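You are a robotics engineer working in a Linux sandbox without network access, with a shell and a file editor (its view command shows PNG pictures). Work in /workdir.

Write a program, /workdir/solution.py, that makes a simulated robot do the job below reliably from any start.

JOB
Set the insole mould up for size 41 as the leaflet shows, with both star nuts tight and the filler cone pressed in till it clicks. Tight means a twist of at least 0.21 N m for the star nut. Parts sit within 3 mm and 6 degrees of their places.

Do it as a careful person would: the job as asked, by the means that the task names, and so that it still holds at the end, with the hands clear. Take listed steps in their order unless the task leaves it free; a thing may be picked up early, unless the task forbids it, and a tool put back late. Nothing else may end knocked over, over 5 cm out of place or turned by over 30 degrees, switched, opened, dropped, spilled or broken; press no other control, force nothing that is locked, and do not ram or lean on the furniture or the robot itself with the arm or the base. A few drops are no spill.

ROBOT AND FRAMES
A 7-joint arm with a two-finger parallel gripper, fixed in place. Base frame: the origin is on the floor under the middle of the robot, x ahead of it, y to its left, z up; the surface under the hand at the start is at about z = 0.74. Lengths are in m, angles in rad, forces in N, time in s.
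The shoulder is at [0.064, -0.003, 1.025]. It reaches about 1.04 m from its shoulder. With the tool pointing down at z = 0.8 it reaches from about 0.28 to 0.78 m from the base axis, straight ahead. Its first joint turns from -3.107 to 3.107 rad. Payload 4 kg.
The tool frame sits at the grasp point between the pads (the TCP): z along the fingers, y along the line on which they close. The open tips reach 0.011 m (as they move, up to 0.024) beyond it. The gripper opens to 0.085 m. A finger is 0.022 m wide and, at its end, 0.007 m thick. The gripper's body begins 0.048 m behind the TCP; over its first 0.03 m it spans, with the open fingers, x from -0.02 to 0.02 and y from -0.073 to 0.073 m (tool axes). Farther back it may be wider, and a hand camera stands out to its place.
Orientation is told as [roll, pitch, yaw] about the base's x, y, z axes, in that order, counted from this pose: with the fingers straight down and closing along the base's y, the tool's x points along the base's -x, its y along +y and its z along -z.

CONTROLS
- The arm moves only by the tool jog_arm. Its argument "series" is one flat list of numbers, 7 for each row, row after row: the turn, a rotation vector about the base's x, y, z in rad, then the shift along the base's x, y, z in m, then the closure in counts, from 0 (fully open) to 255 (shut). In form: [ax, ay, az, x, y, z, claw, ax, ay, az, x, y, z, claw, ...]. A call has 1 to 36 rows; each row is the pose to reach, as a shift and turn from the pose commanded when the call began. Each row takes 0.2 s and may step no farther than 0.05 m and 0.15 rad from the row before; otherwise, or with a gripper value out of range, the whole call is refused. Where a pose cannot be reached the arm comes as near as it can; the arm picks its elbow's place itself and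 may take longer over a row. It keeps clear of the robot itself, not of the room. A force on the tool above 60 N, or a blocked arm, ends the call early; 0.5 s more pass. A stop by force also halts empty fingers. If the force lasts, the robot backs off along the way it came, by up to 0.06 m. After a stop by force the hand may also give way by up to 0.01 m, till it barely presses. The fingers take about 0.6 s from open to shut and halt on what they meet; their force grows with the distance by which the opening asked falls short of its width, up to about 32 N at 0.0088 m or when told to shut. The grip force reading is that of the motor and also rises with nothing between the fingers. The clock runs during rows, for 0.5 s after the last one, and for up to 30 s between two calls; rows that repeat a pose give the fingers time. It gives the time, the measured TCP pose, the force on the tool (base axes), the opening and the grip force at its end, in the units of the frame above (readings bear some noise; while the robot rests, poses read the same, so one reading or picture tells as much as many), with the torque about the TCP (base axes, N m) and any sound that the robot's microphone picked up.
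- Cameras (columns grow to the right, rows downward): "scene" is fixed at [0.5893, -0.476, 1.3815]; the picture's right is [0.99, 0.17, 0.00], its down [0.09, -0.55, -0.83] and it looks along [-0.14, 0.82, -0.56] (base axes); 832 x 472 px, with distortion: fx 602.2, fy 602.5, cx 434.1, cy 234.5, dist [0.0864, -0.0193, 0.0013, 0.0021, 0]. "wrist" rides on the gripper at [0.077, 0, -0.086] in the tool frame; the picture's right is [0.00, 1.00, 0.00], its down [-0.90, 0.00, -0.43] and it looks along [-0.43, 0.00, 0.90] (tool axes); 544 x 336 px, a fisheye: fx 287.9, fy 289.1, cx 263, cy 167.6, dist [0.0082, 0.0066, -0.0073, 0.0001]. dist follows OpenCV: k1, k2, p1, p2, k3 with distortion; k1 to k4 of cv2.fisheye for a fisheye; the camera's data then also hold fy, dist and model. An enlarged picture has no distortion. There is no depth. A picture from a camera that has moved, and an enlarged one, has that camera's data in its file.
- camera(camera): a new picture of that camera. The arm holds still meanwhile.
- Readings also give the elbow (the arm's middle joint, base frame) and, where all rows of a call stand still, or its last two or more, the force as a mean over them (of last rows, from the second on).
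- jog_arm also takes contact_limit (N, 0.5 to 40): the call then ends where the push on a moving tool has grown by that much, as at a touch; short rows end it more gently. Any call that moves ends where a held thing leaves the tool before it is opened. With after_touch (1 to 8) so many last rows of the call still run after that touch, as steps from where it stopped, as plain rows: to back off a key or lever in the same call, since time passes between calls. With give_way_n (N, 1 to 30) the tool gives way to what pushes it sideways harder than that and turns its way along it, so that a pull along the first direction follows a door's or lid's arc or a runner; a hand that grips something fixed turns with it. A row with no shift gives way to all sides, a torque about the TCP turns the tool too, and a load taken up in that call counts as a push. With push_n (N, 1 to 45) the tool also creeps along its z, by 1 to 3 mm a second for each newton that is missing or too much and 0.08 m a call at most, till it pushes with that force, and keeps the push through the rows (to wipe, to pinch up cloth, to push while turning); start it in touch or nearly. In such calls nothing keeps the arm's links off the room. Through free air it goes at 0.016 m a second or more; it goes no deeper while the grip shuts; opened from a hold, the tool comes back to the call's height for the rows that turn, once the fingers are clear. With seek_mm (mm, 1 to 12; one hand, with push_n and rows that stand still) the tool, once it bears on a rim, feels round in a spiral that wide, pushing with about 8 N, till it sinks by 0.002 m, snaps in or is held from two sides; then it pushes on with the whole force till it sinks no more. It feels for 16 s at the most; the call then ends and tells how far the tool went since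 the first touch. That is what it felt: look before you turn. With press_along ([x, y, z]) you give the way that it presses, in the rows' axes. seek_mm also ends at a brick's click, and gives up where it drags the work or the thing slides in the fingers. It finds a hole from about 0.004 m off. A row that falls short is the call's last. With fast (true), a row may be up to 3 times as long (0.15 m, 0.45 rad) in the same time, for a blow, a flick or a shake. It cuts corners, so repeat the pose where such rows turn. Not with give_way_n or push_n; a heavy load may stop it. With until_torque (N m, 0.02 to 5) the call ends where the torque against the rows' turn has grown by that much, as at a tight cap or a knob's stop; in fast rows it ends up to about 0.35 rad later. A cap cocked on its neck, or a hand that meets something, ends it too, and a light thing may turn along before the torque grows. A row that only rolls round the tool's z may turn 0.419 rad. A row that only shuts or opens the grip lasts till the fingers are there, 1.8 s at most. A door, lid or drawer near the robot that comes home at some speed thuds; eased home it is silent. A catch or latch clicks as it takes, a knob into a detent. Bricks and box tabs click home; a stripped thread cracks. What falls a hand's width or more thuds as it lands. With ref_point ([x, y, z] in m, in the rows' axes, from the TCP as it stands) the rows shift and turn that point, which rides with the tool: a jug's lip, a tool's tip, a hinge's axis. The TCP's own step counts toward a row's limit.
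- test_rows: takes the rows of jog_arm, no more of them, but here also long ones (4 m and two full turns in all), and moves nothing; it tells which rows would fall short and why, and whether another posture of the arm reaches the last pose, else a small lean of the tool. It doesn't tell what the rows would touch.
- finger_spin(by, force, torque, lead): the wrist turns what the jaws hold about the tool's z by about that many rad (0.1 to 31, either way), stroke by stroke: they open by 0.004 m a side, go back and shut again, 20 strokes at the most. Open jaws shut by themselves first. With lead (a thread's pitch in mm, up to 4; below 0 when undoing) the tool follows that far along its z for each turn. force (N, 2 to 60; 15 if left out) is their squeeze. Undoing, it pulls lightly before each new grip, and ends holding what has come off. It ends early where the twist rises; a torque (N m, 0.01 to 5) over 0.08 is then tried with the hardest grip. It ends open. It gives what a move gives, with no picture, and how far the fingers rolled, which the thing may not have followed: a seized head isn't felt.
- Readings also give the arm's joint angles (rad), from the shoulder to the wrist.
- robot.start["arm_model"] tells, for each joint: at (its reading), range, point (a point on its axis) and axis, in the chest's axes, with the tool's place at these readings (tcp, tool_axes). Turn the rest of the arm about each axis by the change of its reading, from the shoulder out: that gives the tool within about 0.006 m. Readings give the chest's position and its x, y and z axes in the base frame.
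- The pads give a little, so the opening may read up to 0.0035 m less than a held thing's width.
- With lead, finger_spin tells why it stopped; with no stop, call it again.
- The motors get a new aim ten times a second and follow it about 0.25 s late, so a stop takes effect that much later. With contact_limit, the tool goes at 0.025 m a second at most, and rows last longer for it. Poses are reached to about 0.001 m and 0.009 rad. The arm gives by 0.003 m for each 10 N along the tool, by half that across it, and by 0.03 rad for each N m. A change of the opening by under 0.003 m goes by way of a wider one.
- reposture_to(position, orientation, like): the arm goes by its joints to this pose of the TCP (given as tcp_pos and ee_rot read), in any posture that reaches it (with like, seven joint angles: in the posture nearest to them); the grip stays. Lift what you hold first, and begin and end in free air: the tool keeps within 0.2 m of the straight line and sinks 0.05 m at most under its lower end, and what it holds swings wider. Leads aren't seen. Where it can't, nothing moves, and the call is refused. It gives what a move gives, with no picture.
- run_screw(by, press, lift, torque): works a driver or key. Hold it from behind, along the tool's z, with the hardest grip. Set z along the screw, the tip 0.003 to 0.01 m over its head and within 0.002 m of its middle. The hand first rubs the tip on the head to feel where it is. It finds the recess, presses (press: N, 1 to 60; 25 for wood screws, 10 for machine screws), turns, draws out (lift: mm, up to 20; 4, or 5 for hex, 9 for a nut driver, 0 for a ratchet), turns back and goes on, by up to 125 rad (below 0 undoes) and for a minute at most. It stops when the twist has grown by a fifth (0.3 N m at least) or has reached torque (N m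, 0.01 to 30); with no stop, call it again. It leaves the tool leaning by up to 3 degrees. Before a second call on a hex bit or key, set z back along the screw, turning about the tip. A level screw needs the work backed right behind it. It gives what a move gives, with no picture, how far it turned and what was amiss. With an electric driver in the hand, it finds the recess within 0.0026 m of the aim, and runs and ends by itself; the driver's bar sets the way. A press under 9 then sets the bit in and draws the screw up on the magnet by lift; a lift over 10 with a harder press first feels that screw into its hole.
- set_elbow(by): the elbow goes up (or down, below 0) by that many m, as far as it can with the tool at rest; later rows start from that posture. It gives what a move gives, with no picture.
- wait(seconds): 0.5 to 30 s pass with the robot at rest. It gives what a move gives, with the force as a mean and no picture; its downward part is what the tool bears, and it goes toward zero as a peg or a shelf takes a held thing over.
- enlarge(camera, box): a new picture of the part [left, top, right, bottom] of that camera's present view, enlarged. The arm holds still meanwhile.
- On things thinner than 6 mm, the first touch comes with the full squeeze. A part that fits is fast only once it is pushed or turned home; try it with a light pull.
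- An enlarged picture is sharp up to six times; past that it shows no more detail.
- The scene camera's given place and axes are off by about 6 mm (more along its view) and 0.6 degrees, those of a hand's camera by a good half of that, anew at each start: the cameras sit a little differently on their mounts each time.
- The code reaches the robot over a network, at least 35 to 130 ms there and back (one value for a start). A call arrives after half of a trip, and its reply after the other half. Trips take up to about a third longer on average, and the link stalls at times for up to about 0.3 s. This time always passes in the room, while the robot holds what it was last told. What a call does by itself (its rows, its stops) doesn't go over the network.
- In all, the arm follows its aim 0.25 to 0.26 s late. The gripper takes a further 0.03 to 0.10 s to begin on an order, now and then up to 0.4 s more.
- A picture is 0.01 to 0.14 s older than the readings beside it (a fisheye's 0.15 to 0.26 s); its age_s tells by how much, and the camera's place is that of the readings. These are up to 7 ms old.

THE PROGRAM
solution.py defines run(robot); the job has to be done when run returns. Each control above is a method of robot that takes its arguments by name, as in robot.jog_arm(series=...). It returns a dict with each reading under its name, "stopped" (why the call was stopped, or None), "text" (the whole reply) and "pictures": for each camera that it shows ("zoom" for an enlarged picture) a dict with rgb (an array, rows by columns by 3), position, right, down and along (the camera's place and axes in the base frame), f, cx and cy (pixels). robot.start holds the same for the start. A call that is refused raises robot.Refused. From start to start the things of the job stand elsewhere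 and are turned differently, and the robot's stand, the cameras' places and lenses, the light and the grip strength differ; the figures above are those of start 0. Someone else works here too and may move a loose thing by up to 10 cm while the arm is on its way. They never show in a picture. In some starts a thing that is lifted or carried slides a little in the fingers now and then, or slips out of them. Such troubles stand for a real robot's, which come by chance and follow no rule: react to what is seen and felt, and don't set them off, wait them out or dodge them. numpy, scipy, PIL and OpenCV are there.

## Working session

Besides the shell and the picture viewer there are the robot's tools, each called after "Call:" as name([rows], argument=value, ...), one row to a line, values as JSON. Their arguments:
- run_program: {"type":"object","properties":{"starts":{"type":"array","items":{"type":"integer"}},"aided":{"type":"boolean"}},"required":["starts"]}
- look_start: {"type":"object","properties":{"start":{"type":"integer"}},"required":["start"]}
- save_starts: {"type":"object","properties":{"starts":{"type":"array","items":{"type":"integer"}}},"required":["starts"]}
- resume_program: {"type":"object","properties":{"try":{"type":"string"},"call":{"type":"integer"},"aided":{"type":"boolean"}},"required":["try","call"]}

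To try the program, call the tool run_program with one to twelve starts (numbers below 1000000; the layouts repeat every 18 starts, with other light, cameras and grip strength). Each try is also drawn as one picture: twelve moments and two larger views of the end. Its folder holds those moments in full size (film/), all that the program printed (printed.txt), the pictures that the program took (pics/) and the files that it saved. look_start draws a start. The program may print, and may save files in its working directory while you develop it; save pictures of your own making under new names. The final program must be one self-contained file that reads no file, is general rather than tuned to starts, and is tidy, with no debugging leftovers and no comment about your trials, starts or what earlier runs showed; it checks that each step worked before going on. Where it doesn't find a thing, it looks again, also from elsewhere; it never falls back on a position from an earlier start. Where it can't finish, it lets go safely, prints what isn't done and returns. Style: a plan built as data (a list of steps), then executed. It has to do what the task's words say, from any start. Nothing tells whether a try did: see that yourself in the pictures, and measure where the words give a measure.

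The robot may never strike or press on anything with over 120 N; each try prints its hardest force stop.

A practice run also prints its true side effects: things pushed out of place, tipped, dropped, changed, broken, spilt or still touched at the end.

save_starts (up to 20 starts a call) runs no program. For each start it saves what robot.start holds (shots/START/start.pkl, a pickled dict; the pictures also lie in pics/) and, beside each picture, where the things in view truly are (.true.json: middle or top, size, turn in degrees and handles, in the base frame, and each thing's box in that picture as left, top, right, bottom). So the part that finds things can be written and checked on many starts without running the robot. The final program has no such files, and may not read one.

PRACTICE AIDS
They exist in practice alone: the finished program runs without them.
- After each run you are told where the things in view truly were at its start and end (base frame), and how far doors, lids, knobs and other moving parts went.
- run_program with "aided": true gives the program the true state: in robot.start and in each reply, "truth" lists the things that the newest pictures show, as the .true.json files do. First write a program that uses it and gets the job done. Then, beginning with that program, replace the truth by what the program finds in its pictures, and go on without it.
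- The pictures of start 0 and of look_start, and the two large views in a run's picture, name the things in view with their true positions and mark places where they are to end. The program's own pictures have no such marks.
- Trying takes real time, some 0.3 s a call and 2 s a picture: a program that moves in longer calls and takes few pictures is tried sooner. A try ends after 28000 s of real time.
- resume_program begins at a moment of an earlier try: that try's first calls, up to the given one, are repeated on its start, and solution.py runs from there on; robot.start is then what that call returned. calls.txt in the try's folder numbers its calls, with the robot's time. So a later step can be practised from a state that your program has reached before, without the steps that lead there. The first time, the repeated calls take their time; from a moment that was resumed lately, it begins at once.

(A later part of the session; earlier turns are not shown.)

```bash
cd /workdir && cat src/50_vision.py src/60_bench.py
```

```text
# ---------------------------------------------------------------- fitting shapes to pictures

TONE_WEIGHTS = np.float32([1, 1, 0.6])
RESTING = np.array([20 * MM, 20 * MM, 0, 0, 0, 15 * DEG])
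MOUNT_PLAY = np.array([3 * MM, 3 * MM, 6 * MM, 0.4 * DEG, 0.4 * DEG, 0.4 * DEG])


def edge_search(view, area, points, across, roles, reach):
    """For each model edge: how far across it the picture's edge lies, and how plain that is (0 to 1)."""
    pixels = view.project(points)
    step = view.project(points + across * reach / 10) - pixels
    stride = np.linalg.norm(step, axis=1)
    softness = max(1.0, 1.6 * view.focal[0] / 1700)
    line_pixels = pixels[:, None] + np.arange(-12, 13)[:, None] * step[:, None]
    profile = view.sample(view.tones(max(0.8 * np.median(stride), 0.6 * softness)), line_pixels)
    change = (profile[:, 4:] - profile[:, :-4]) * np.maximum(1, 0.9 * softness / stride)[:, None, None]
    contrast = np.linalg.norm(change * TONE_WEIGHTS, axis=2)
    contrast *= np.select([roles[:, None] == DARK_INSIDE, roles[:, None] == LIGHT_INSIDE],
                          [change[..., 2] > 0, change[..., 2] < 0.02], 1)
    inner = contrast[:, 1:-1]
    peaks = (inner >= contrast[:, :-2]) & (inner > contrast[:, 2:])
    best = (peaks * np.sqrt(inner) * np.exp(-(np.arange(-9, 10) / 12) ** 2)).argmax(1)
    rows = np.arange(len(points))
    before, top, after = (contrast[rows, best + k] for k in range(3))
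    offset = (best - 9 + np.clip(0.5 * (after - before) / (2 * top - before - after + 1e-6), -1, 1)) * reach / 10
    usable = view.sample(area, line_pixels[:, [6, 18]]).min(1) > 0.5
    return offset, ramp(top, 0.02, 0.1) * peaks[rows, best], usable


def fit(kind, frame, views, play, reaches, axes=np.eye(3), hiding=(), floor=0.0, slop=0.3 * MM, calibrate=False):
    """Move a shape, within its play along and about the axes, onto its edges in the views.

    Gives the pose and the share of the edges that is found there.
    """
    mount = views[0].mount
    areas = [view.open_area(hiding, 0.008) for view in views]
    play = np.r_[play, MOUNT_PLAY * calibrate] + 1e-9
    state = np.r_[np.zeros(6), mount.offsets]
    moved = frame
    for reach in (*reaches, None):
        slopes, gaps, weights, support = [], [], [], []
        for view, area in zip(views, areas):
            points, across, roles = kind.edges(moved, view.eye)
            grain = max(slop, 0.6 / view.scale(moved[:3, 3]))
            span = max(reach or 0, 4 * grain)
            offset, plain, usable = edge_search(view, area, points, across, roles, span)
            usable &= points[:, 2] > floor
            support.extend((plain * ramp(abs(offset), 2.5 * grain, 1.2 * grain))[usable])
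            camera = view.frame[:3, :3]
            slope = np.c_[across @ axes, np.cross(points - moved[:3, 3], across) @ axes,
                          -across @ camera, -np.cross(points - view.eye, across) @ camera]
            slopes.append(slope[usable] / (span / 4))
            gaps.append(offset[usable] / (span / 4))
            weights.append(plain[usable])
        if reach is None:
            return moved, float(sum(support) / max(len(support), 20))
        slope, gap, weight = np.vstack(slopes) * play, np.concatenate(gaps), np.concatenate(weights)
        known = np.where(play > 1e-8, state / play, 0)
        change = np.zeros(12)
        for width in (4, 2, 1, 1):
            trust = 0.3 * weight / (1 + ((gap - slope @ change) / width) ** 2) ** 2
            change = np.linalg.solve((slope.T * trust) @ slope + np.eye(12), slope.T @ (trust * gap) - known)
        state = state + change * play
        moved = pose(frame[:3, 3] + axes @ state[:3], turn(axes @ state[3:6]) @ frame[:3, :3])
        if calibrate:
            mount.offsets = state[6:]


def colour_match(kind, frame, view):
    """How well the shape's border parts its colour from the surroundings, from 0 to 1."""
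    if kind.colour is None or kind is PLATE:
        return 1.0
    points, across, roles = kind.edges(frame, view.eye)
    points, across, tones = points[roles == BORDER], across[roles == BORDER], view.tones()
    inner, outer = (kind.colour(view.sample(tones, view.project(points + across * gap))) for gap in (-2 * MM, 2 * MM))
    return float(np.clip(inner.mean() - 0.7 * outer.mean(), 0, 1))


def sign_match(kind, frame, view):
    """How well the part's lettering or holes show where this pose puts them, from 0 to 1."""
    tone, spots, size, depth = kind.sign
    spots = np.array(spots) * MM
    if unit(view.eye - frame[:3, 3]) @ frame[:3, 2] < 0.25:
        return 0.4
    ring = at_height(outline(*circle(size * MM))[0], 0)
    tones = view.tones(0.15 * size * MM * view.scale(frame[:3, 3]))[..., tone].copy()
    middles, rings = view.project(carry(frame, spots)), view.project(carry(frame, spots[:, None] + ring))
    dips = np.median(view.sample(tones, rings), axis=1) - view.sample(tones, middles)
    return float(np.mean(np.where(view.sample(view.open_area(), middles) > 0.5, ramp(dips, 0, depth), 0.2)))


def right_way_round(kind, frame, view):
    """Of the poses with the same outline, the one that the part's lettering or holes speak for."""
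    if kind.sign is None:
        return frame
    flips = (0 * Z, Z) if kind is PLATE else (0 * Z, Z, X, Y)
    return max((frame @ pose(rotation=turn(np.pi * axis)) for axis in flips), key=lambda f: sign_match(kind, f, view))


def stances(kind, place, floor):
    """The poses in which a part can rest on a level, at that place."""
    for down, period in kind.rests:
        for yaw in np.arange(0, period * DEG or 1e-3, min(10 * DEG, 5 * MM / kind.radius)):
            rotation = turn(Z * yaw) @ turn_onto(down, -Z)
            yield pose((*place[:2], floor + kind.height(rotation) - kind.sunk * (rotation[2, 2] > 0.9)), rotation)


def search_shape(kind, view, frames, half, floor=0.0, keep=4):
    """Try each pose within half of its place; gives the few that match the picture best."""
    centre = frames[0][:3, 3]
    chart = Chart([view], centre, half + 1.2 * kind.radius + 6 * MM, max(0.7 * MM, 1 / view.scale(centre)))
    tones, weight = chart.layers[0]
    seen = cv2.erode(np.float32(weight > 0), np.ones((7, 7)))
    slopes = [ndimage.gaussian_filter(tones * TONE_WEIGHTS, (1, 1, 0), order=order) for order in ((1, 0, 0), (0, 1, 0))]
    edge_maps = []
    for angle in np.arange(8) * np.pi / 8:
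        along, aside = (np.linalg.norm(slopes[0] * np.cos(a) + slopes[1] * np.sin(a), axis=2) for a in (angle, angle + np.pi / 2))
        edge_maps.append(seen * np.maximum(along - aside, 0) / (along + 0.025))
    colour_map = chart.share(kind.colour) / 2 if kind.colour else None
    results = []
    for frame in frames:
        points, across, roles = kind.edges(frame, view.eye)
        points, across, roles = (array[points[:, 2] > floor] for array in (points, across, roles))
        flat = view.eye + (points - view.eye) * (centre[2] - view.eye[2]) / (points[:, 2:] - view.eye[2]) - frame[:3, 3] * (1, 1, 0)
        sectors = np.int32(np.round(np.arctan2(across[:, 1], across[:, 0]) * 8 / np.pi)) % 8
        scores = chart.sweep([edge_maps[k] for k in sectors], flat, np.full(len(flat), 1 / (len(flat) + 12)), half)
        if kind.colour:
            rim, out = flat[roles == BORDER][::2], across[roles == BORDER][::2] * 2 * MM
            signs = np.repeat([1, -1], len(rim)) / len(rim)
            scores += 0.6 * chart.sweep(itertools.repeat(colour_map), np.vstack([rim - out, rim + out]), signs, half)
        place = chart.place(scores, np.unravel_index(scores.argmax(), scores.shape))
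        results.append((scores.max(), pose((*place[:2], frame[2, 3]), frame[:3, :3])))
    return [frame for _, frame in sorted(results, key=lambda result: -result[0])[:keep]]


# ---------------------------------------------------------------- finding things on the bench

BENCH_MIDDLE = np.array([0.42, 0.4, 0.0])


def border_test(shape, z, gap, colour):
    """Samples (colour, z, points, weights) that tell a patch of a colour from its surroundings; sizes in mm."""
    points, normals = outline(*shape, step=np.ptp(shape[0], axis=0).sum() / 16)
    signs = np.repeat([1, -1], len(points)) / len(points)
    return colour, z, np.vstack([points - gap * normals, points + gap * normals]), signs


def leaflet_test():
    tests = [(PALE, 0, [(x, y) for y in (10, -14) for x in range(-190, 191, 38)], np.repeat([1, -1], 11) / 22)]
    for z in (30, 90):
        tests.append((PALE, z, [(x, z / np.tan(62 * DEG)) for x in (-200, -100, 0, 100, 200, -225, 225)],
                      np.array([2, 1, 1, 1, 2, -3, -3]) / 24))
    return tests


PATTERNS = {
    LEAFLET: leaflet_test(),
    MOULD: [border_test(rectangle(310, 144, 8), MOULD_TOP, 8, PALE),
            (DARK_GREY, CAVITY_FLOOR, [HEEL_AT, ARCH_AT, PLUG_AT, BALL_AT, TOE_AT], np.full(5, 0.1))],
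    PARTS_BOARD: [border_test(rectangle(190, 290, 8), 15, 8, WOOD)],
    LID_BOARD: [border_test(rectangle(240, 310, 8), 7, 8, not_green)],
    PLATE: [border_test(rectangle(66, 22, 3), 55, 7, BLACK)],
}


def search_pattern(kind, views, hiding, keep=3):
    """Level poses at which a large thing's pattern of colours shows, the likeliest first."""
    cell = 3 * MM if kind is PLATE else 5 * MM
    charts = {z: Chart(views, BENCH_MIDDLE + Z * (BENCH_Z + z * MM), 0.62 if kind is PLATE else 0.74, cell, hiding)
              for _, z, _, _ in PATTERNS[kind]}
    tests = [(charts[z], charts[z].share(colour), at_height(np.array(points) * MM, 0), weights)
             for colour, z, points, weights in PATTERNS[kind]]
    yaws = np.arange(0, 360, 3) * DEG if kind in (LEAFLET, MOULD) else np.arange(0, 180, 6 if kind is PLATE else 3) * DEG
    best, best_yaw = -np.inf, 0
    for yaw in yaws:
        scores = sum(chart.sweep(itertools.repeat(image), points @ turn(Z * yaw).T, weights, 0.52)
                     for chart, image, points, weights in tests)
        best, best_yaw = np.maximum(scores, best), np.where(scores > best, yaw, best_yaw)
    return [flat_pose(*place[:2], BENCH_Z, best_yaw[index]) for _, place, index in tests[0][0].peaks(best, 40 * MM)[:keep]]


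def find_fixture(kind, views, hiding=()):
    """The large thing of that kind, fitted to the views; None if it does not show."""
    stance = LEAFLET_STANCE if kind is LEAFLET else np.eye(4)
    results = []
    for frame in search_pattern(kind, views, hiding):
        for flip in (0, np.pi)[:1 if kind is LEAFLET else 2]:
            start = frame @ flat_pose(0, 0, 0, flip) @ stance
            found, support = fit(kind, start, views, RESTING, np.array([14, 10, 6, 4]) * MM, hiding=hiding, slop=1.2 * MM)
            results.append((support, found))
    quality, frame = max(results, key=lambda result: result[0], default=(0, None))
    return Thing(kind, frame) if quality > 0.45 else None


def colour_spots(kind, chart):
    """Places where a patch of a small part's colour and size lies on the work top, the likeliest first."""
    reach = round((kind.radius + 14 * MM) / chart.cell)
    distance = np.hypot(*np.mgrid[-reach:reach + 1, -reach:reach + 1]) * chart.cell
    disc, ring = (np.float32(mask / mask.sum()) for mask in
                  (distance < 0.5 * kind.radius, (distance > kind.radius + 5 * MM) & (distance < reach * chart.cell)))
    patch = np.where(chart.weight > 0.05, (chart.share(kind.colour) + 1) / 2, 0)
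    scores = (cv2.filter2D(patch, -1, disc) - cv2.filter2D(patch, -1, ring)) * (0.3 + 0.7 * ramp(cv2.filter2D(chart.work_top, -1, ring), 0.2, 0.7))
    return [(score, place) for score, place, _ in chart.peaks(scores, 22 * MM) if score > 0.15]
```

```bash
cd /workdir && cat src/70_world.py src/75_pilot.py
```

```text
# ---------------------------------------------------------------- what stands where

NEAR, AROUND, WIDE = 2, 9, 30  # mm of room to the sides


class Relief:
    """A map of how high the things on the bench stand, with a wall where the work space ends."""
    CORNER, CELLS = np.array([-0.4, -0.5]), 1600

    def __init__(self, things, shoulder):
        self.heights = np.full((self.CELLS, self.CELLS), BENCH_Z + 0.16, np.float32)
        cv2.circle(self.heights, self.cells(shoulder).tolist(), 900, BENCH_Z, -1)
        layers = [layer for thing in things for layer in self.layers(thing)]
        for height, polygons in sorted(layers, key=lambda layer: layer[0]):
            cv2.fillPoly(self.heights, polygons, float(height))
        self.grown = {0: self.heights}

    def cells(self, points):
        return np.clip(np.int32(np.round((points[..., :2] - self.CORNER) / MM)), 0, self.CELLS - 1)

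    def layers(self, thing):
        for solid in thing.kind.solids:
            skin = carry(thing.frame, solid.skin)
            levels = np.linspace(skin[:, 2].min(), skin[:, 2].max(), 2 + int(np.ptp(skin[:, 2]) / (8 * MM)))
            for low, high in zip(levels, levels[1:]):
                hull = cv2.convexHull(self.cells(skin[skin[:, 2] >= low]))
                if thing.kind.hollow and solid is thing.kind.solids[0]:
                    cavity = carry(thing.frame, thing.kind.hollow.rings[1])
                    yield BENCH_Z + CAVITY_FLOOR * MM, [hull]
                    yield high, [hull, self.cells(cavity)]
                else:
                    yield high, [hull]

    def under(self, points, room=0):
        """The height of the highest thing within that room (mm) of each point."""
        if room not in self.grown:
            shape = cv2.MORPH_RECT if room == WIDE else cv2.MORPH_ELLIPSE
            self.grown[room] = cv2.dilate(self.heights, cv2.getStructuringElement(shape, (2 * room + 1,) * 2))
        cells = self.cells(points)
        return self.grown[room][cells[..., 1], cells[..., 0]]

    def gap(self, points, room):
        return points[..., 2] - self.under(points, room)

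    def clears(self, tool, opening):
        """Whether the hand keeps clear of everything in that pose."""
        points, room = hand_skin(round(opening / MM))
        points = carry(tool, points)
        gaps = np.where(room > 5 * MM, self.gap(points, AROUND), self.gap(points, NEAR))
        return bool((gaps > np.maximum(room, 1.4 * MM)).all())

    def levels(self, centre, half):
        """The heights of the surfaces round a place on which a part could lie."""
        (left, top), (right, bottom) = self.cells(centre[:2] - half), self.cells(centre[:2] + half)
        heights, areas = np.unique(np.round(self.heights[top:bottom, left:right], 3), return_counts=True)
        return [float(height) for height in heights[(areas > 150) & (heights < BENCH_Z + 45 * MM)]] or [BENCH_Z]


class Bench:
    """All that is known to be on the bench."""

    def __init__(self, shoulder):
        self.shoulder, self.things, self.chart = shoulder, [], None

    def all(self, *kinds):
        return [thing for thing in self.things if thing.kind in kinds]

    @property
    def mould(self):
        return self.all(MOULD)[0]

    @property
    def seated(self):
        return [thing for thing in self.things if thing.seat is not None]

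    @property
    def loose(self):
        return [thing for thing in self.things if thing.seat is None and thing.kind not in FIXTURES]

    def move_mould(self, frame):
        self.mould.frame = frame
        for thing in self.seated:
            thing.frame = frame @ thing.seat

    def relief(self, without=None):
        return Relief([thing for thing in self.things if thing is not without], self.shoulder)

    def ground(self, without=None):
        """The relief of the large things alone, on which the small ones may lie."""
        return Relief([thing for thing in self.all(*FIXTURES, PLATE) if thing is not without], self.shoulder)

    def free_spot(self, part):
        """A place on the bare bench, in easy reach and near the part, with room for the hand."""
        points = self.chart.points
        bare = (self.chart.share(BENCH_GREEN) > 0.3) | (np.linalg.norm((points - part.position)[..., :2], axis=2) < 25 * MM)
        bare &= self.relief(part).under(points) < BENCH_Z + MM
        room = ndimage.distance_transform_edt(bare) * self.chart.cell
        radius = np.linalg.norm((points - self.shoulder)[..., :2], axis=2)
        merit = (6 * np.minimum(room, 75 * MM) - 2 * np.maximum(abs(radius - 0.52) - 0.08, 0)
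                 - 0.15 * np.linalg.norm(points - part.position, axis=2))
        return points[np.unravel_index(merit.argmax(), merit.shape)] * (1, 1, 0) + BENCH_Z * Z


# ---------------------------------------------------------------- planning a grip

PAD_HALF = 11 * MM
PITCHES = np.array([-52, -45, -37, -30, -25, -20, -15, -10, -5, 0, 5, 10, 15, 20, 25, 30, 37, 45, 52]) * DEG
DEPTHS = np.array([4, 5, 6, 7, 8.5, 10, 12, 15, 19, 24]) * MM
SLIDES = np.array([0, -5, 5, -8, 8]) * MM
GAP_TO_TAKE, GAP_TO_LEAVE = 13 * MM, 6 * MM
BACK_OFF = 35 * MM


@dataclass
class Move:
    """How to take a part from where it lies to a goal."""
    cost: float
    width: float
    grip: np.ndarray  # the part's pose in the tool frame
    goal: np.ndarray


def backed(tool, distance=BACK_OFF):
    return tool @ pose(-distance * Z)


def contact_patch(solid, across):
    """The width between pads that close along a line, and points midway between where they meet the solid."""
    along = solid.skin @ across
    first = X if abs(across[2]) > 0.5 else cross(across, Z)
    basis = np.array([first, cross(first, across)])
    side = min((solid.skin[along < along.min() + 0.1 * MM], solid.skin[along > along.max() - 0.1 * MM]), key=len) @ basis.T
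    steps = [np.linspace(low, high, 1 + round((high - low) / MM)) for low, high in zip(side.min(0), side.max(0))]
    points = np.array(list(itertools.product(*steps))) @ basis + across * (along.min() + along.max()) / 2
    return np.ptp(along), points[solid.distance(points) < 0.3 * MM]


def grips(part):
    """Ways to take hold of the part as it lies, each as a cost, a width and the tool's pose."""
    down = -part.frame[2, :3]
    for across in part.kind.grips:
        if abs(across @ down) > 0.5:
            continue
        width, patch = contact_patch(part.kind.solids[0], across)
        middle = patch.mean(0)
        straight = Z * np.sign(down[2]) if abs(down[2]) > 0.9 else unit(down - (down @ across) * across)
        for pitch, slide in itertools.product(PITCHES, SLIDES):
            axis = turn(across * pitch) @ straight
            side = cross(across, axis)
            sideways, deep = (patch - middle) @ side - slide, (patch - middle) @ axis
            for depth in DEPTHS[DEPTHS < np.ptp(deep) + 7 * MM]:
                tip = deep.min() + depth
                bites = np.minimum(tip - deep, PAD_HALF - abs(sideways))
                covered = patch[bites >= 0]
                if bites.max() < 2.5 * MM or length(np.ptp(covered, axis=0)) < 3.5 * MM:
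                    continue
                cost = 3 * MM / bites.max() + 3 * MM / length(np.ptp(covered, axis=0)) + abs(slide) / (60 * MM) - depth
                position = middle + slide * side + (tip - tip_reach(width)) * axis
                for way in (1, -1):
                    yield cost, width, part.frame @ pose(position, np.c_[way * side, way * across, axis])


def tip_corners(widths, gap):
    """For each width, the corners of the space that the finger tips sweep as they open by the gap."""
    corners = [(np.full_like(widths, x), way * (widths / 2 + out), tip_reach(widths))
               for x in (-PAD_HALF, PAD_HALF) for out in (0, gap / 2 + 7 * MM) for way in (1, -1)]
    return np.array(corners).transpose(2, 0, 1)


def plan_move(part, goals, rise, most_lean, relief, reach, tool):
    """The best grip that works where the part lies and at one of the goals (cost, pose); None if there is none.

    At the goal the hand must also reach that much higher, and may lean by that much at the most.
    """
    options = list(grips(part))
    if not options or not goals:
        return None
    costs, widths, picks = (np.array(column) for column in zip(*options))

    def rate(motion, gap, lean_limit):
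        tools = motion @ picks
        lean, spare = np.arccos(np.clip(-tools[:, 2, 2], -1, 1)), reach.spare(tools)
        points = tip_corners(widths, gap) @ tools[:, :3, :3].transpose(0, 2, 1) + tools[:, None, :3, 3]
        possible = (lean < lean_limit) & (spare > 0) & (relief.gap(points, NEAR).min(1) > 1.4 * MM)
        cost = 0.5 * (lean / (40 * DEG)) ** 2 + 0.2 * ramp(spare, 25 * MM, 0) + 0.1 * (relief.gap(points, AROUND).min(1) < 0)
        return np.where(possible, cost, np.inf)

    def workable(tool, width, gap, rise):
        return (min(reach.slack(tool), reach.slack(shifted(tool, rise * Z)), reach.slack(backed(tool, 15 * MM))) > 0
                and relief.clears(tool, width) and relief.clears(tool, width + gap) and relief.clears(backed(tool), width + gap))

    @lru_cache(maxsize=None)
    def can_take(index):
        fingers = carry(inverse(part.frame) @ backed(picks[index], -2 * MM), hand_skin(round(widths[index] / MM) + 4)[0])
        return workable(picks[index], widths[index], GAP_TO_TAKE, 15 * MM) and part.kind.distance(fingers).min() > 0

    costs = costs + rate(np.eye(4), GAP_TO_TAKE, 58 * DEG) - 0.01 * picks[:, :3, 0] @ tool[:3, 0]
    costs, widths, picks = (array[np.isfinite(costs)] for array in (costs, widths, picks))
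    if not len(costs):
        return None
    motions = [goal @ inverse(part.frame) for _, goal in goals]
    totals = np.array([costs + cost + rate(motion, GAP_TO_LEAVE, most_lean) - 0.01 * motion[0, 0]
                       for (cost, _), motion in zip(goals, motions)])
    for flat in np.argsort(totals, axis=None)[:np.isfinite(totals).sum()]:
        choice, index = np.unravel_index(flat, totals.shape)
        if can_take(index) and workable(motions[choice] @ picks[index], widths[index], GAP_TO_LEAVE, rise):
            return Move(totals[choice, index], widths[index], inverse(picks[index]) @ part.frame, goals[choice][1])
    return None


def stagings(part, spot, inward):
    """Poses (with costs) in which to put a part down at a spot, the cheaper the nearer they leave it to upright."""
    kind, down = part.kind, -part.frame[2, :3]
    if kind.two_sided and down[2] > 0:
        rests = [rest * (1, 1, -1) for rest, _ in kind.rests]
    else:
        rests = [rest for rest, _ in kind.rests]
    upright, goals = rests[0], []
    for rest in rests:
        if rest is not upright and not kind.grips[0][2] and kind.period < 60:
            rest = turn(Z * heading(down)) @ rest
        tilt = angle_between(rest, upright)
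        if tilt > angle_between(down, upright) + 0.3 or (rest is upright and not kind.steady):
            continue
        for lean in {0, kind.steady / 2, kind.steady} if rest is upright and angle_between(down, rest) > 1 else {0}:
            held_down = turn(unit(cross(rest, down)) * lean) @ rest
            rotation = turn_onto(part.frame[:3, :3] @ held_down, -Z) @ part.frame[:3, :3]
            for yaw in np.arange(0, 360, 30) * DEG:
                turned = turn(Z * yaw) @ rotation
                facing = np.sin(tilt) * (1 - turned @ -upright @ inward) * (not kind.two_sided)
                goals.append((2 * tilt + lean + 0.4 * facing, pose(spot + kind.height(turned) * Z, turned)))
    return goals


# ---------------------------------------------------------------- getting about

SIGHT = unit(np.array([-0.25, 0, 1]))  # from the camera to what it looks at, in the tool's axes
HEADROOM = 15 * MM


class Pilot:
    """Takes the hand, and what it holds, over the things on the bench."""

    def __init__(self, arm, reach, bench, camera):
        self.arm, self.reach, self.bench, self.camera = arm, reach, bench, camera
        self.held, self.move = None, None

    def check_hold(self):
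        """Make sure that the part is still between the fingers."""
        if self.held is None:
            return
        part, part.frame = self.held, self.arm.tool @ self.move.grip
        if self.arm.width < self.move.width / 2:
            self.held, part.view = None, None
            part.frame = shifted(part.frame, Z * (self.bench.ground(part).under(part.position) + 10 * MM - part.position[2]))
            raise Setback(f"the {part.kind.name} left the fingers")

    def expect(self, arrived, trouble):
        self.check_hold()
        if not arrived:
            raise Setback(trouble)

    def feel_to(self, target, rest=2):
        self.expect(self.arm.straight(target, 10 * MM, rest, contact_limit=6), "the hand met something on its way")

    def travel(self, target):
        """Up, across and, by feel, down to the target."""
        arm, relief = self.arm, self.bench.relief(self.held)
        points = hand_skin(round(arm.width / MM))[0]
        if self.held:
            points = np.vstack([points, carry(self.move.grip, self.held.kind.skin)])
        path = [arm.aim] + self.reach.arc(arm.aim, target, (30 if self.held else 42) * MM)
        cruise = HEADROOM + max(step[2, 3] - relief.gap(carry(step, points), WIDE).min() for step in path)
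        path = [self.reach.drawn_in(shifted(step, max(cruise - step[2, 3], 0) * Z)) for step in path]
        arrived = arm.follow(line(arm.aim, path[0], 20 * MM) + path[1:], rest=2)
        self.expect(arrived, "the arm was stopped on its way")
        if length(path[-1][:3, 3] - target[:3, 3]) > MM / 10:
            self.feel_to(target)

    def go_and_look(self, point, distance, rolls=range(30, 331, 30)):
        """Bring the camera to that distance from a point, at the handiest of these rolls (degrees)."""
        relief, azimuth, now = self.bench.relief(), self.reach.azimuth(point), self.reach.split(self.arm.aim)[3]
        skin, options = hand_skin(round(self.arm.width / MM))[0], []
        for roll, lean in itertools.product(np.array(rolls) * DEG, np.array([0, 12, 24, 36]) * DEG):
            rotation = self.reach.join(azimuth, 0, 0, roll, 0, -lean)[:3, :3]
            tool = pose(point - rotation @ (distance * SIGHT + self.camera.offset[:3, 3]), rotation)
            if self.reach.slack(tool) > 0.1 and relief.gap(carry(tool, skin), WIDE).min() > HEADROOM:
                options.append((lean + 0.1 * abs(roll - now) + 0.05 * abs(roll - np.pi), tool))
        if options:
            self.travel(min(options, key=lambda option: option[0])[1])
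        return bool(options)
```

```bash
cd /workdir && cat src/80_finder.py src/85_worker.py src/90_plan.py
```

```text
# ---------------------------------------------------------------- looking for things

SURVEY_AZIMUTHS = (8, 30, 52, 74, 96)
COLOURED = (HEEL, ARCH, PLUG, BALL, TOE, CONE, NUT, NUT)
FINE = np.array([3, 2, 1, 1]) * MM
LOOSELY = np.array([8 * MM, 8 * MM, 8 * MM, 10 * DEG, 10 * DEG, 10 * DEG])
GOOD_MATCH = 0.45


def refine(kind, frame, views, plays, reaches=FINE, **options):
    """Fit with each play in turn, and keep a freer fit only where it matches plainly better."""
    best, quality = frame, -1.0
    for play in plays:
        found, support = fit(kind, frame, views, play, reaches, **options)
        if support > quality + 0.08:
            best, quality = found, support
    return best, quality


def recognise(kind, view, place, half, ground):
    """The resting pose of a part within half of a place that suits the view best, and how well."""
    results = []
    for floor in ground.levels(place, half + kind.radius):
        spot = view.on_level(view.project(place), floor + 10 * MM) if kind is not PLATE else place
        sunk_floor = floor + MM if kind.sunk else 0.0
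        for frame in search_shape(kind, view, list(stances(kind, spot, floor)), half, sunk_floor):
            plays = (RESTING, RESTING + LOOSELY * (0, 0, 1, 0.3, 0.3, 0)) if kind is PLATE else (RESTING,)
            frame, support = refine(kind, right_way_round(kind, frame, view), [view], plays, floor=sunk_floor)
            foot = carry(frame, kind.skin * (1 if kind is PLATE else 0.3))
            borne = abs(ground.under(foot).max() - floor) < 2 * MM
            results.append((support * (0.3 + 0.7 * colour_match(kind, frame, view)) * (0.7 + 0.3 * borne), frame))
    quality, frame = max(results, key=lambda result: result[0])
    return right_way_round(kind, frame, view), quality


class Finder:
    """Keeps the knowledge of the bench up to date."""

    def __init__(self, pilot):
        self.pilot, self.arm, self.reach = pilot, pilot.arm, pilot.reach
        self.bench, self.camera = pilot.bench, pilot.camera

    def overview(self):
        """Pictures of the whole bench from high up."""
        views = []
        for azimuth in SURVEY_AZIMUTHS:
            tool = self.reach.join(azimuth * DEG - 0.12, 0.52, 1.03, 270 * DEG, 0.25, -0.1)
            if self.bench.things:
                self.pilot.travel(tool)
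            else:
                if not views:
                    self.arm.reposture(tool, self.reach.joints(tool))
                self.arm.follow(self.reach.arc(self.arm.aim, tool, 42 * MM), rest=3)
            views.append(self.camera.whole())
        return views

    def survey(self):
        """Find the large things, calibrate the camera on the mould and take stock of the parts."""
        views = self.overview()
        self.camera.mount.balance(views)
        fixtures = []
        for kind in FIXTURES:
            fixtures += filter(None, [find_fixture(kind, views, fixtures)])
        if not any(thing.kind is MOULD for thing in fixtures):
            raise Setback("the mould is not in sight")
        self.bench.things = fixtures
        self.sort_out(views)
        self.calibrate(views)
        for part in sorted(self.bench.loose, key=lambda part: self.reach.azimuth(part.position)):
            self.examine(part, part.position)

    def spots(self, kind, views):
        """Places where a part of that kind seems to lie, the likeliest first."""
        leaflet, mould = self.bench.all(LEAFLET), self.bench.all(MOULD)
        if kind is PLATE:
            return [frame[:3, 3] + 40 * MM * Z for frame in search_pattern(PLATE, views, leaflet + mould)]
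        if kind.colour is None:
            return [carry(board.frame, np.array([*spot, 28]) * MM) for board in self.bench.all(PARTS_BOARD)
                    for other, spot in BOARD_PLACES if other is kind]
        chart = Chart(views, BENCH_MIDDLE + Z * (BENCH_Z + 16 * MM), 0.56, 2.5 * MM, leaflet + mould * (kind is NUT))
        return [place for _, place in colour_spots(kind, chart)]

    def unclaimed(self, places, part=None):
        """The places at which no other part is known to be."""
        others = [thing for thing in self.bench.things if thing.kind not in FIXTURES and thing is not part]
        claims = [(thing.position, 0.05 if thing.kind is PLATE else thing.kind.radius + 10 * MM) for thing in others
                  if thing.kind.colour in (None, BLACK, DARK_GREY) or thing.kind is getattr(part, "kind", None)]
        return [place for place in places if all(length((place - centre)[:2]) > radius for centre, radius in claims)]

    def sort_out(self, views):
        """Note roughly where each part is."""
        bench = self.bench
        bench.chart = Chart(views, BENCH_MIDDLE + BENCH_Z * Z, 0.56, 4 * MM)
        for kind in (PLATE, *COLOURED, PIN, PIN, SPARE_PLUG):
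            places = self.unclaimed(self.spots(kind, views))
            if places:
                bench.things.append(Thing(kind, pose(places[0])))
            for board in bench.all(PARTS_BOARD) * (kind is PLUG and bool(places)):
                if carry(inverse(board.frame), places[0])[1] > 0:
                    board.frame = board.frame @ flat_pose(0, 0, 0, np.pi)

    def calibrate(self, views):
        """Measure the mould and the camera's true place on the hand together, from all round."""
        mould, close = self.bench.mould, []
        for roll, distance in ((315, 0.3), (225, 0.21), (135, 0.3), (45, 0.21)):
            if self.pilot.go_and_look(mould.position + MOULD_TOP * MM * Z, distance, (roll, roll - 20, roll + 20)):
                close.append(self.camera.close_up(mould.position, 0.16))
        reaches = np.array([12, 8, 5, 3, 2, 1, 1]) * MM
        mould.frame, support = fit(MOULD, mould.frame, close + views[1:4], RESTING, reaches, calibrate=True)
        if support < GOOD_MATCH:
            raise Setback("the mould does not look as it should")
        for thing in self.bench.all(LEAFLET, PARTS_BOARD, LID_BOARD):
            thing.frame, _ = fit(thing.kind, thing.frame, views, RESTING, np.array([6, 4, 3]) * MM, slop=MM)

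    def examine(self, part, place, half=28 * MM, **where_from):
        """Look closely at a place; tells whether the part is there."""
        kind = part.kind
        if not self.pilot.go_and_look(place, 0.3 if kind is PLATE else 0.21, **where_from):
            return False
        view = self.camera.close_up(place, half + 1.2 * kind.radius)
        frame, quality = recognise(kind, view, place, half, self.bench.ground(part))
        if quality < GOOD_MATCH or not self.unclaimed([frame[:3, 3]], part):
            return False
        part.frame, part.view = frame, view
        return True

    def leads(self, part):
        """Places to look for a part, from where it was last known to be to anywhere on the bench."""
        last = part.position
        yield last, {}
        if self.pilot.go_and_look(last, 0.33):
            nearby = [place for place in self.spots(part.kind, [self.camera.whole()]) if length(place - last) < 0.25]
            yield from ((place, {}) for place in self.unclaimed(nearby, part)[:3])
        yield last, {"half": 60 * MM, "rolls": (60, 90, 270, 300)}
        yield from ((place, {}) for place in self.unclaimed(self.spots(part.kind, self.overview()), part)[:4])

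    def locate(self, part):
        self.arm.open_to(FULL_OPENING)
        if not any(self.examine(part, place, **how) for place, how in self.leads(part)):
            raise Setback(f"the {part.kind.name} is not in sight")

    def confirm(self, part):
        """Look at the part once more from here; tells whether it still lies as it was found."""
        kind = part.kind
        view = self.camera.close_up(part.position, 1.2 * kind.radius + 8 * MM)
        floor = self.bench.ground(part).under(part.position) + MM if kind.sunk else 0.0
        frame, _ = refine(kind, part.frame, [part.view, view], (RESTING, LOOSELY), np.r_[5 * MM, FINE], floor=floor)
        _, support = fit(kind, frame, [view], RESTING, (), floor=floor)
        if support < GOOD_MATCH:
            return False
        part.frame = frame
        return True

    def check_mould(self, held=()):
        """Tells whether the mould is where it was, as seen from here."""
        mould = self.bench.mould
        hiding = [thing for thing in (*self.bench.seated, *held) if thing.kind is not PLATE]
        frame, support = fit(MOULD, mould.frame, [self.camera.whole()], RESTING, FINE, hiding=hiding)
        return support > 0.3 and length((frame @ inverse(mould.frame) @ self.arm.tool - self.arm.tool)[:3, 3]) < 1.5 * MM

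    def refind_mould(self):
        """Measure the mould anew, wherever it has got to."""
        mould, views = self.bench.mould, []
        for roll in (270, 90):
            if self.pilot.go_and_look(mould.position, 0.33, (roll, roll - 40, roll + 40)):
                views.append(self.camera.whole())
        hiding = [thing for thing in self.bench.seated if thing.kind is not PLATE]
        frame, support = fit(MOULD, mould.frame, views, RESTING, np.r_[8 * MM, 5 * MM, FINE], hiding=hiding)
        if support < GOOD_MATCH:
            found = find_fixture(MOULD, self.overview(), self.bench.all(LEAFLET))
            if found is None:
                raise Setback("the mould is not in sight")
            frame = found.frame
        self.bench.move_mould(frame)
        if support < GOOD_MATCH:
            raise Setback("the mould has been moved")

    def sits(self, part, view):
        """Whether the view shows the part in its place in the mould."""
        floor = BENCH_Z + (MOULD_TOP if part.kind is PIN else PLATE_TOP if part.kind is CONE else CAVITY_FLOOR) * MM
        frame, support = fit(part.kind, part.frame, [view], RESTING, FINE, floor=floor)
        return (support > 0.4 and length(frame[:3, 3] - part.position) < 1.6 * MM
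                and (part.kind.period < 180 or length(rotvec(frame @ inverse(part.frame))) < 5 * DEG))


# ---------------------------------------------------------------- handling the parts

TIGHT = 0.3  # N m, with a margin over the 0.21 that is asked for
THREAD_PITCH = 1.25  # mm
HOVER = 5 * MM
SLIDING = np.array([3 * MM, 0.3 * MM, 3 * MM, 0.5 * DEG, 6 * DEG, 1 * DEG])  # play in the fingers, in the tool's axes
EASY_GRIP = 1.5  # a dearer grip than this is a reason to put the part down and take it anew


@dataclass
class Seat:
    """A part's place in the mould, in mm."""
    kind: Kind
    spot: tuple
    height: float  # of the part's middle when it is home
    depth: float  # how far it goes in from where it first meets the mould
    thread: float = 0  # how much of that is by turning

    @property
    def home(self):
        return pose(np.array([*self.spot, self.height]) * MM)


class Worker:
    """The steps of the job."""

    def __init__(self, robot):
        self.robot, self.arm, self.reach = robot, Arm(robot), Reach(robot.start)
        self.bench, self.camera = Bench(self.reach.shoulder), HandCamera(robot, self.arm)
        self.pilot = Pilot(self.arm, self.reach, self.bench, self.camera)
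        self.finder = Finder(self.pilot)
        self.origin = None

    def survey(self):
        self.finder.survey()

    def loose_part(self, kind):
        """A part of that kind that is not yet in place, found afresh if need be."""
        if not any(part.kind is kind for part in self.bench.loose):
            self.bench.things.append(Thing(kind, pose(BENCH_MIDDLE + BENCH_Z * Z)))
        part = min((part for part in self.bench.loose if part.kind is kind),
                   key=lambda part: (part.view is None, length(part.position - self.bench.mould.position)))
        if part.view is None:
            self.finder.locate(part)
        return part

    def choose_move(self, part, seat, may_stage):
        """A move into the mould if there is a good one, or else one to a better place; also tells which."""
        relief, kind = self.bench.relief(part), part.kind
        target = shifted(self.bench.mould.frame @ seat.home, seat.thread * MM * Z)
        direct = plan_move(part, [(0, target @ turned) for turned in kind.symmetries], (seat.depth - seat.thread) * MM + HOVER,
                           2 * DEG if seat.thread else 55 * DEG, relief, self.reach, self.arm.aim)
        if direct and (direct.cost < EASY_GRIP or not kind.steady or not may_stage):
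            return direct, True
        spot = self.bench.free_spot(part)
        goals = stagings(part, spot, -level(self.reach.azimuth(spot)))
        staged = plan_move(part, goals, HOVER, 62 * DEG, relief, self.reach, self.arm.aim)
        if not (staged or direct):
            part.view = None
            raise Setback(f"there is no way to grip the {kind.name}")
        return staged or direct, staged is None

    def pick(self, part, move):
        """Take the part; tells whether it lay as planned, so that it is now in the fingers."""
        arm, pilot, planned = self.arm, self.pilot, part.frame
        arm.open_to(move.width + GAP_TO_TAKE)
        pilot.travel(self.reach.drawn_in(backed(planned @ inverse(move.grip))))
        if not self.finder.confirm(part):
            part.view = None
            return False
        if length(part.position - planned[:3, 3]) > 3 * MM or length(rotvec(part.frame @ inverse(planned))) > 6 * DEG:
            return False
        tool, part.view = part.frame @ inverse(move.grip), None
        pilot.feel_to(backed(tool, 15 * MM), rest=0)
        pilot.feel_to(tool)
        arm.settle(tool)
        move.grip = shifted(move.grip, (carry(inverse(arm.tool), part.position) - move.grip[:3, 3]) * (1, 0, 1))
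        arm.grip(SHUT)
        if abs(arm.width - move.width + MM) > 3.5 * MM:
            raise Setback(f"the fingers did not close well on the {part.kind.name}")
        pilot.held, pilot.move, self.origin = part, move, part.frame
        pilot.expect(arm.shift(15 * MM * Z, 5 * MM), f"the {part.kind.name} does not come away")
        return True

    def measure_grip(self):
        """See how the part sits in the fingers."""
        part, move, tool = self.pilot.held, self.pilot.move, self.arm.tool
        view = self.camera.close_up(part.position, 1.2 * part.kind.radius + 8 * MM)
        frame, support = refine(part.kind, part.frame, [view], (SLIDING / 8, SLIDING), np.r_[5 * MM, FINE], axes=tool[:3, :3])
        if support > 0.35:
            part.frame, move.grip = frame, inverse(tool) @ frame

    def hover(self, goal, depth):
        """Hold the part just over where it will first touch on its way down to the goal."""
        over = shifted(goal, (depth + HOVER) * Z)
        self.pilot.travel(over @ inverse(self.pilot.move.grip))
        self.measure_grip()
        grip = self.pilot.move.grip
        foot = carry(grip @ inverse(over), over[:3, 3] - self.pilot.held.kind.height(over) * Z)
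        self.arm.settle(over @ inverse(grip), foot)
        self.pilot.check_hold()

    def lower(self, goal, force=3):
        """Go down until the part bears; gives how far it is then above the goal."""
        part = self.pilot.held
        self.arm.shift((goal[2, 3] - 4 * MM - part.position[2]) * Z, 3 * MM, contact_limit=force)
        self.pilot.check_hold()
        return part.position[2] - goal[2, 3]

    def insert(self, goal, depth):
        """Lower the part to the goal, feeling for the way in if it catches on a rim."""
        if self.lower(goal) > max(depth / 3, 2 * MM):
            self.arm.rows([[0] * 6 + [SHUT]] * 3, push_n=8, seek_mm=4, press_along=[0, 0, -1])
            self.arm.aim = self.arm.tool
            self.pilot.check_hold()
            if self.pilot.held.position[2] - goal[2, 3] > max(depth / 3, 2 * MM):
                raise Setback(f"the {self.pilot.held.kind.name} does not go in")

    def let_go(self):
        """Open a little and draw the fingers back."""
        self.pilot.held = None
        self.arm.open_to(min(self.arm.width + GAP_TO_LEAVE + MM, FULL_OPENING))
        self.arm.follow(line(self.arm.aim, backed(self.arm.aim, 15 * MM), 5 * MM)
                        + [self.reach.drawn_in(backed(self.arm.aim))], rest=2)

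    def put_down(self, goal):
        part, depth = self.pilot.held, self.pilot.held.kind.sunk * (abs(goal[2, 2]) > 0.9)
        self.hover(goal, depth)
        if depth:
            self.insert(goal, depth)
        else:
            self.lower(goal, 2)
        self.let_go()
        part.view = None

    def bring(self, seat):
        """Bring a part to its seat, by way of the bench if it lies badly, and keep hold of it."""
        for attempt in range(7):
            part = self.loose_part(seat.kind)
            move, direct = self.choose_move(part, seat, attempt < 3)
            if not self.pick(part, move):
                continue
            if not direct:
                self.put_down(move.goal)
                continue
            depth = (seat.depth - seat.thread) * MM
            self.hover(move.goal, depth)
            if not self.finder.check_mould([part]):
                goal = inverse(self.bench.mould.frame) @ move.goal
                self.finder.refind_mould()
                move.goal = self.bench.mould.frame @ goal
                self.hover(move.goal, depth)
            self.insert(move.goal, depth)
            return part
        raise Setback(f"the {seat.kind.name} cannot be brought to the mould")

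    def leave(self, part, seat):
        """Let the part go in its seat and see that it sits there."""
        mould, view = self.bench.mould, None
        rotation = (inverse(mould.frame) @ self.pilot.move.goal)[:3, :3]
        self.let_go()
        part.frame = mould.frame @ pose(seat.home[:3, 3], rotation)
        if not self.finder.sits(part, self.camera.close_up(part.position, 1.2 * part.kind.radius + 8 * MM)):
            raise Setback(f"the {part.kind.name} does not sit in its place")
        part.seat = inverse(mould.frame) @ part.frame

    def place(self, seat):
        self.leave(self.bring(seat), seat)

    def screw_on(self, seat):
        """Put a nut on its stud and spin it down until it is tight."""
        nut = self.bring(seat)
        self.pilot.held = None
        for _ in range(6):
            reply = self.arm.note(self.robot.finger_spin(by=25, lead=THREAD_PITCH, torque=TIGHT))
            if reply["stopped"]:
                break
        self.arm.aim, self.arm.claw = self.arm.tool, counts(self.arm.width)
        if "torque asked" not in (reply["stopped"] or ""):
            raise Setback("the star nut does not come tight")
        self.arm.shift(20 * MM * Z, 5 * MM)
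        self.arm.straight(self.reach.drawn_in(shifted(self.arm.aim, 15 * MM * Z)), rest=2)
        home = self.bench.mould.frame @ seat.home
        view = self.camera.close_up(home[:3, 3], 1.2 * NUT.radius + 8 * MM)
        nut.frame = search_shape(NUT, view, [home @ flat_pose(0, 0, 0, yaw * DEG) for yaw in range(0, 60, 6)], MM)[0]
        nut.frame[:3, 3] = home[:3, 3]
        if not self.finder.sits(nut, view):
            raise Setback("the star nut is not down on the plate")
        nut.seat = inverse(self.bench.mould.frame) @ nut.frame

    def click_in(self, seat):
        """Press the cone into the plate until it clicks."""
        self.arm.sounds.clear()
        cone = self.bring(seat)
        for force in (5, 8, 11):
            if "snap" not in self.arm.sounds:
                self.lower(self.pilot.move.goal, force)
        self.leave(cone, seat)
        if self.arm.sounds[-1:] != ["snap"]:
            raise Setback("the filler cone did not click")

    def free_hand(self):
        """After a setback: put back what is held, or else open the fingers and draw back."""
        if self.pilot.held:
            try:
                self.arm.shift(10 * MM * Z, 5 * MM)
                self.put_down(self.origin)
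            except Setback:
                if self.pilot.held:
                    self.arm.shift(-0.1 * Z, 5 * MM, contact_limit=3)
                    self.let_go()
        elif self.arm.claw == SHUT:
            self.let_go()

    def withdraw(self):
        self.arm.straight(self.reach.drawn_in(shifted(self.arm.aim, max(0.93 - self.arm.position[2], 0.01) * Z)))


# ---------------------------------------------------------------- the plan

ATTEMPTS = 5
CORE_HEIGHT, CORE_DEPTH = POCKET_FLOOR + 7, CAVITY_FLOOR - POCKET_FLOOR

PLAN = [
    ("find the mould and its parts", Worker.survey),
    ("put in the arch core", Worker.place, Seat(ARCH, ARCH_AT, CORE_HEIGHT, CORE_DEPTH)),
    ("put in the heel core", Worker.place, Seat(HEEL, HEEL_AT, CORE_HEIGHT, CORE_DEPTH)),
    ("put in the size 41 plug", Worker.place, Seat(PLUG, PLUG_AT, CORE_HEIGHT, CORE_DEPTH)),
    ("put in the toe core", Worker.place, Seat(TOE, TOE_AT, CORE_HEIGHT, CORE_DEPTH)),
    ("put in the ball core", Worker.place, Seat(BALL, BALL_AT, CORE_HEIGHT, CORE_DEPTH)),
    ("put in the first guide pin", Worker.place, Seat(PIN, PIN_HOLES[0], 36.5, 15)),
    ("put in the second guide pin", Worker.place, Seat(PIN, PIN_HOLES[1], 36.5, 15)),
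    ("lay the clear plate on", Worker.place, Seat(PLATE, (0, 0), MOULD_TOP + 20, 30)),
    ("tighten the first star nut", Worker.screw_on, Seat(NUT, STUDS[0], PLATE_TOP + 9.5, 15, thread=7.3)),
    ("tighten the second star nut", Worker.screw_on, Seat(NUT, STUDS[1], PLATE_TOP + 9.5, 15, thread=7.3)),
    ("press the filler cone in", Worker.click_in, Seat(CONE, FILLER_HOLE, PLATE_TOP + 15.5, 9)),
]


def carry_out(worker, action, arguments):
    """Do one step, with new attempts after setbacks; tells whether it got done."""
    for _ in range(ATTEMPTS):
        try:
            action(worker, *arguments)
            return True
        except (Setback, worker.robot.Refused) as setback:
            print(f"setback: {setback}")
            worker.free_hand()
    return False


def run(robot):
    worker = Worker(robot)
    for number, (_, action, *arguments) in enumerate(PLAN):
        if not carry_out(worker, action, arguments):
            print("not done:", "; ".join(step[0] for step in PLAN[number:]))
            break
    else:
        print("done: the mould is set up for size 41")
    worker.withdraw()
```

```bash
cd /workdir && cat dev/wrap.py dev/rp.py dev/ed.py dev/build.sh; ls runs | tail -20; ls dev
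```

```text
# ================= dev wrapper
import pickle,time,traceback,copy
np.set_printoptions(precision=1,suppress=True,linewidth=200)
class Dev:
    calls=[]; out=None; depth=0; clock=0; truth={}; shots=0; draw=True
def log(*a):
    if Dev.out is None: Dev.out=open('trace.txt','w')
    print('%4.0f #%d'%(Dev.clock,len(Dev.calls)),' '*Dev.depth+' '.join(str(x) for x in a),file=Dev.out,flush=True)
def brief(x):
    if isinstance(x,Kind): return x.name
    if isinstance(x,Thing): return x.kind.name+brief(x.frame)
    if isinstance(x,Seat): return x.kind.name
    if isinstance(x,Move): return f'Move(c{x.cost:.2f} w{x.width*1e3:.0f} lean>{angle_between((x.goal@inverse(x.grip))[:3,2],-Z)/DEG:.0f} goal{brief(x.goal)})'
    if isinstance(x,np.ndarray) and x.shape==(4,4): return '(%.1f %.1f %.1f y%.1f t%.1f)'%(*x[:3,3]*1e3,heading(x[:,0])/DEG,angle_between(x[:3,2],Z)/DEG)
    if isinstance(x,np.ndarray): return str(x*1e3)
    if isinstance(x,(float,np.floating)): return '%.4f'%x
    if isinstance(x,(tuple,list)): return '['+' '.join(brief(y) for y in x[:4])+']'
    if x is None or isinstance(x,(bool,np.bool_,int,str)): return str(x)
    return '.'
def traced(cls,name):
    f=getattr(cls,name)
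    def g(self,*a,**k):
        log(name,*[brief(x) for x in a]); Dev.depth+=1
        try: r=f(self,*a,**k)
        finally: Dev.depth-=1
        if r is not None: log(' ->',name,brief(r))
        return r
    setattr(cls,name,g)
for c,ns in ((Worker,'place screw_on click_in choose_move pick hover lower insert let_go put_down free_hand'),(Finder,'survey examine locate confirm check_mould refind_mould sits')):
    for n in ns.split():
        if hasattr(c,n): traced(c,n)
_fit=fit; _rec=recognise; _refine=refine
def overlay(kind,frame,v,floor,tag):
    if not Dev.draw: return
    im=v.rgb.copy(); P,A,R=kind.edges(frame,v.eye)
    for p,r,q in zip(v.project(P),R,P):
        if q[2]>floor: cv2.circle(im,(int(round(p[0])),int(round(p[1]))),1,[(0,255,255),(255,255,0),(255,0,255),(255,0,255)][r],-1)
    cv2.putText(im,f'{len(Dev.calls)} {tag}',(4,22),0,.7,(255,255,255),2); Dev.shots+=1
    cv2.imwrite('o%03d_%d.jpg'%(len(Dev.calls),Dev.shots),im[...,::-1])
def near_truth(kind,frame):
    w={'size plug 41':'gold','size plug 43':'grey','clear plate':'plate','mould':'insole'}.get(kind.name,kind.name)
    c=[t for t in Dev.truth.values() if w in t['name']]
    if not c: return ''
    t=min(c,key=lambda t:length(frame[:3,3]-t['centre'])); return 'err%s y%.0f t%s'%((frame[:3,3]-t['centre'])*1e3,t['yaw'],t['tilt'])
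def fit(kind,frame,views,play,reaches,axes=np.eye(3),**k):
    G,s=_fit(kind,frame,views,play,reaches,axes,**k)
    import sys; who=sys._getframe(1).f_code.co_name
    if who=='refine': who=sys._getframe(2).f_code.co_name
    if who not in('recognise','find_fixture'):
        log('fit',who,kind.name,'s%.2f'%s,'d',(G[:3,3]-frame[:3,3])@axes*1e3,rotvec(G@inverse(frame))@axes/DEG,near_truth(kind,G))
        if k.get('calibrate'): m=views[0].mount.offsets; log('mount',m[:3]*1e3,m[3:]/DEG,brief(G))
        if kind not in FIXTURES or kind is MOULD: overlay(kind,G,views[-1],k.get('floor',0),f'{who} {s:.2f}')
    return G,s
def recognise(kind,view,*a):
    G,q=_rec(kind,view,*a); log('recognise',kind.name,'q%.2f'%q,brief(G),near_truth(kind,G)); overlay(kind,G,view,0,f'rec {q:.2f}'); return G,q
class Rec:
    def __init__(s,robot): s.r=robot; s.start=robot.start; s.Refused=robot.Refused
    def __getattr__(s,name):
        def call(**k):
            r=getattr(s.r,name)(**k); Dev.calls.append((name,k,r)); Dev.clock=r.get('clock',Dev.clock)
            if r.get('truth'): Dev.truth={(t['name'],i):t for i,t in enumerate(r['truth'])}
            extra=[l for l in r['text'].split('\n') if re.search('heard|reach|felt|went|rolled',l)]
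            if r.get('stopped') or extra or 'push_n' in k: log('*',name,{a:b for a,b in k.items() if a!='series'},str(r.get('stopped'))[:90],'|'.join(extra)[:200],np.array(r['tcp_pos'])*1e3,'F',r['contact_force'],'w%.1f'%(r['width']*1e3))
            return r
        return call
_settle=Arm.settle
def settle(s,target,point=(0,0,0)):
    n=len(Dev.calls); _settle(s,target,point); log('settle',len(Dev.calls)-n,(carry(s.tool,point)-carry(target,point))*1e3,rotvec(s.tool@inverse(target))*1e3,'w%.1f'%(s.width*1e3))
Arm.settle=settle
_print=print
def print(*a,**k):
    _print(*a,**k)
    if 'file' not in k: log('PRINT',*a)
_run=run
def run(robot):
    try: _run(Rec(robot))
    except Exception: _print(traceback.format_exc()[-900:],file=Dev.out,flush=True); _print(traceback.format_exc()[-500:])
    finally:
        _print('t=%.0f calls=%d'%(Dev.clock,len(Dev.calls)))
        if Dev.draw: pickle.dump((robot.start,Dev.calls),open('calls.pkl','wb'))
exec(open('/workdir/dev/t1.py').read().split("if __name__")[0])
def calls(run): return pickle.load(open(glob.glob(f'/workdir/runs/{run}*/calls.pkl')[0],'rb'))
def tool_of(r): return pose(r["tcp_pos"], Rotation.from_euler("xyz", r["ee_rot"]).as_matrix() @ HAND_DOWN)
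def views(run,mount=None):
    """call number -> View"""
    S,C=calls(run); m=mount or Mount(); T=tool_of(S); w=S['width']; V={}
    for i,(name,k,r) in enumerate(C):
        if 'tcp_pos' in r and name not in('camera',): T=tool_of(r); w=r['width']
        for p in (r.get('pictures') or {}).values(): V[i+1]=View(p,m,T,w); V[i+1].reply=r
    m.balance(list(V.values())[:5]); return S,C,V,m
def sub(f,a,b,n=1):
    import glob
    f=glob.glob(f'/workdir/src/{f}*')[0]
    s=open(f).read(); assert s.count(a)==n,(f,a,s.count(a)); open(f,'w').write(s.replace(a,b))
cd /workdir; cat src/*.py > solution.py; [ "$1" = clean ] || cat dev/wrap.py >> solution.py; python3 -c "import solution" && rm -rf __pycache__
012_start33
013_start18
013_start20
013_start21
013_start22
013_start23
013_start25
013_start26
013_start27
013_start28
013_start32
013_start34
013_start35
014_start9
015_start9
016_start9
017_start9
018_start38
018_start42
018_start45
b1.py
b2.py
b3.py
b4.py
b5.py
base.py
build.sh
e1.py
e2.py
e3.py
e4.py
e5.py
e6.py
e7.py
e8.py
ed.py
g1.py
geo.py
he16.npy
lib.py
m0.py
m1.py
m2.py
m3.py
m4.py
mont.py
p1.py
p2.py
p3.py
q1.py
q2.py
rp.py
t1.py
t2.py
t3.py
t4.py
t5.py
t6.py
t7.py
tab.py
tab2.py
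v
v1.py
v2.py
v3.py
v4.py
v5.py
v6.py
wrap.py
```

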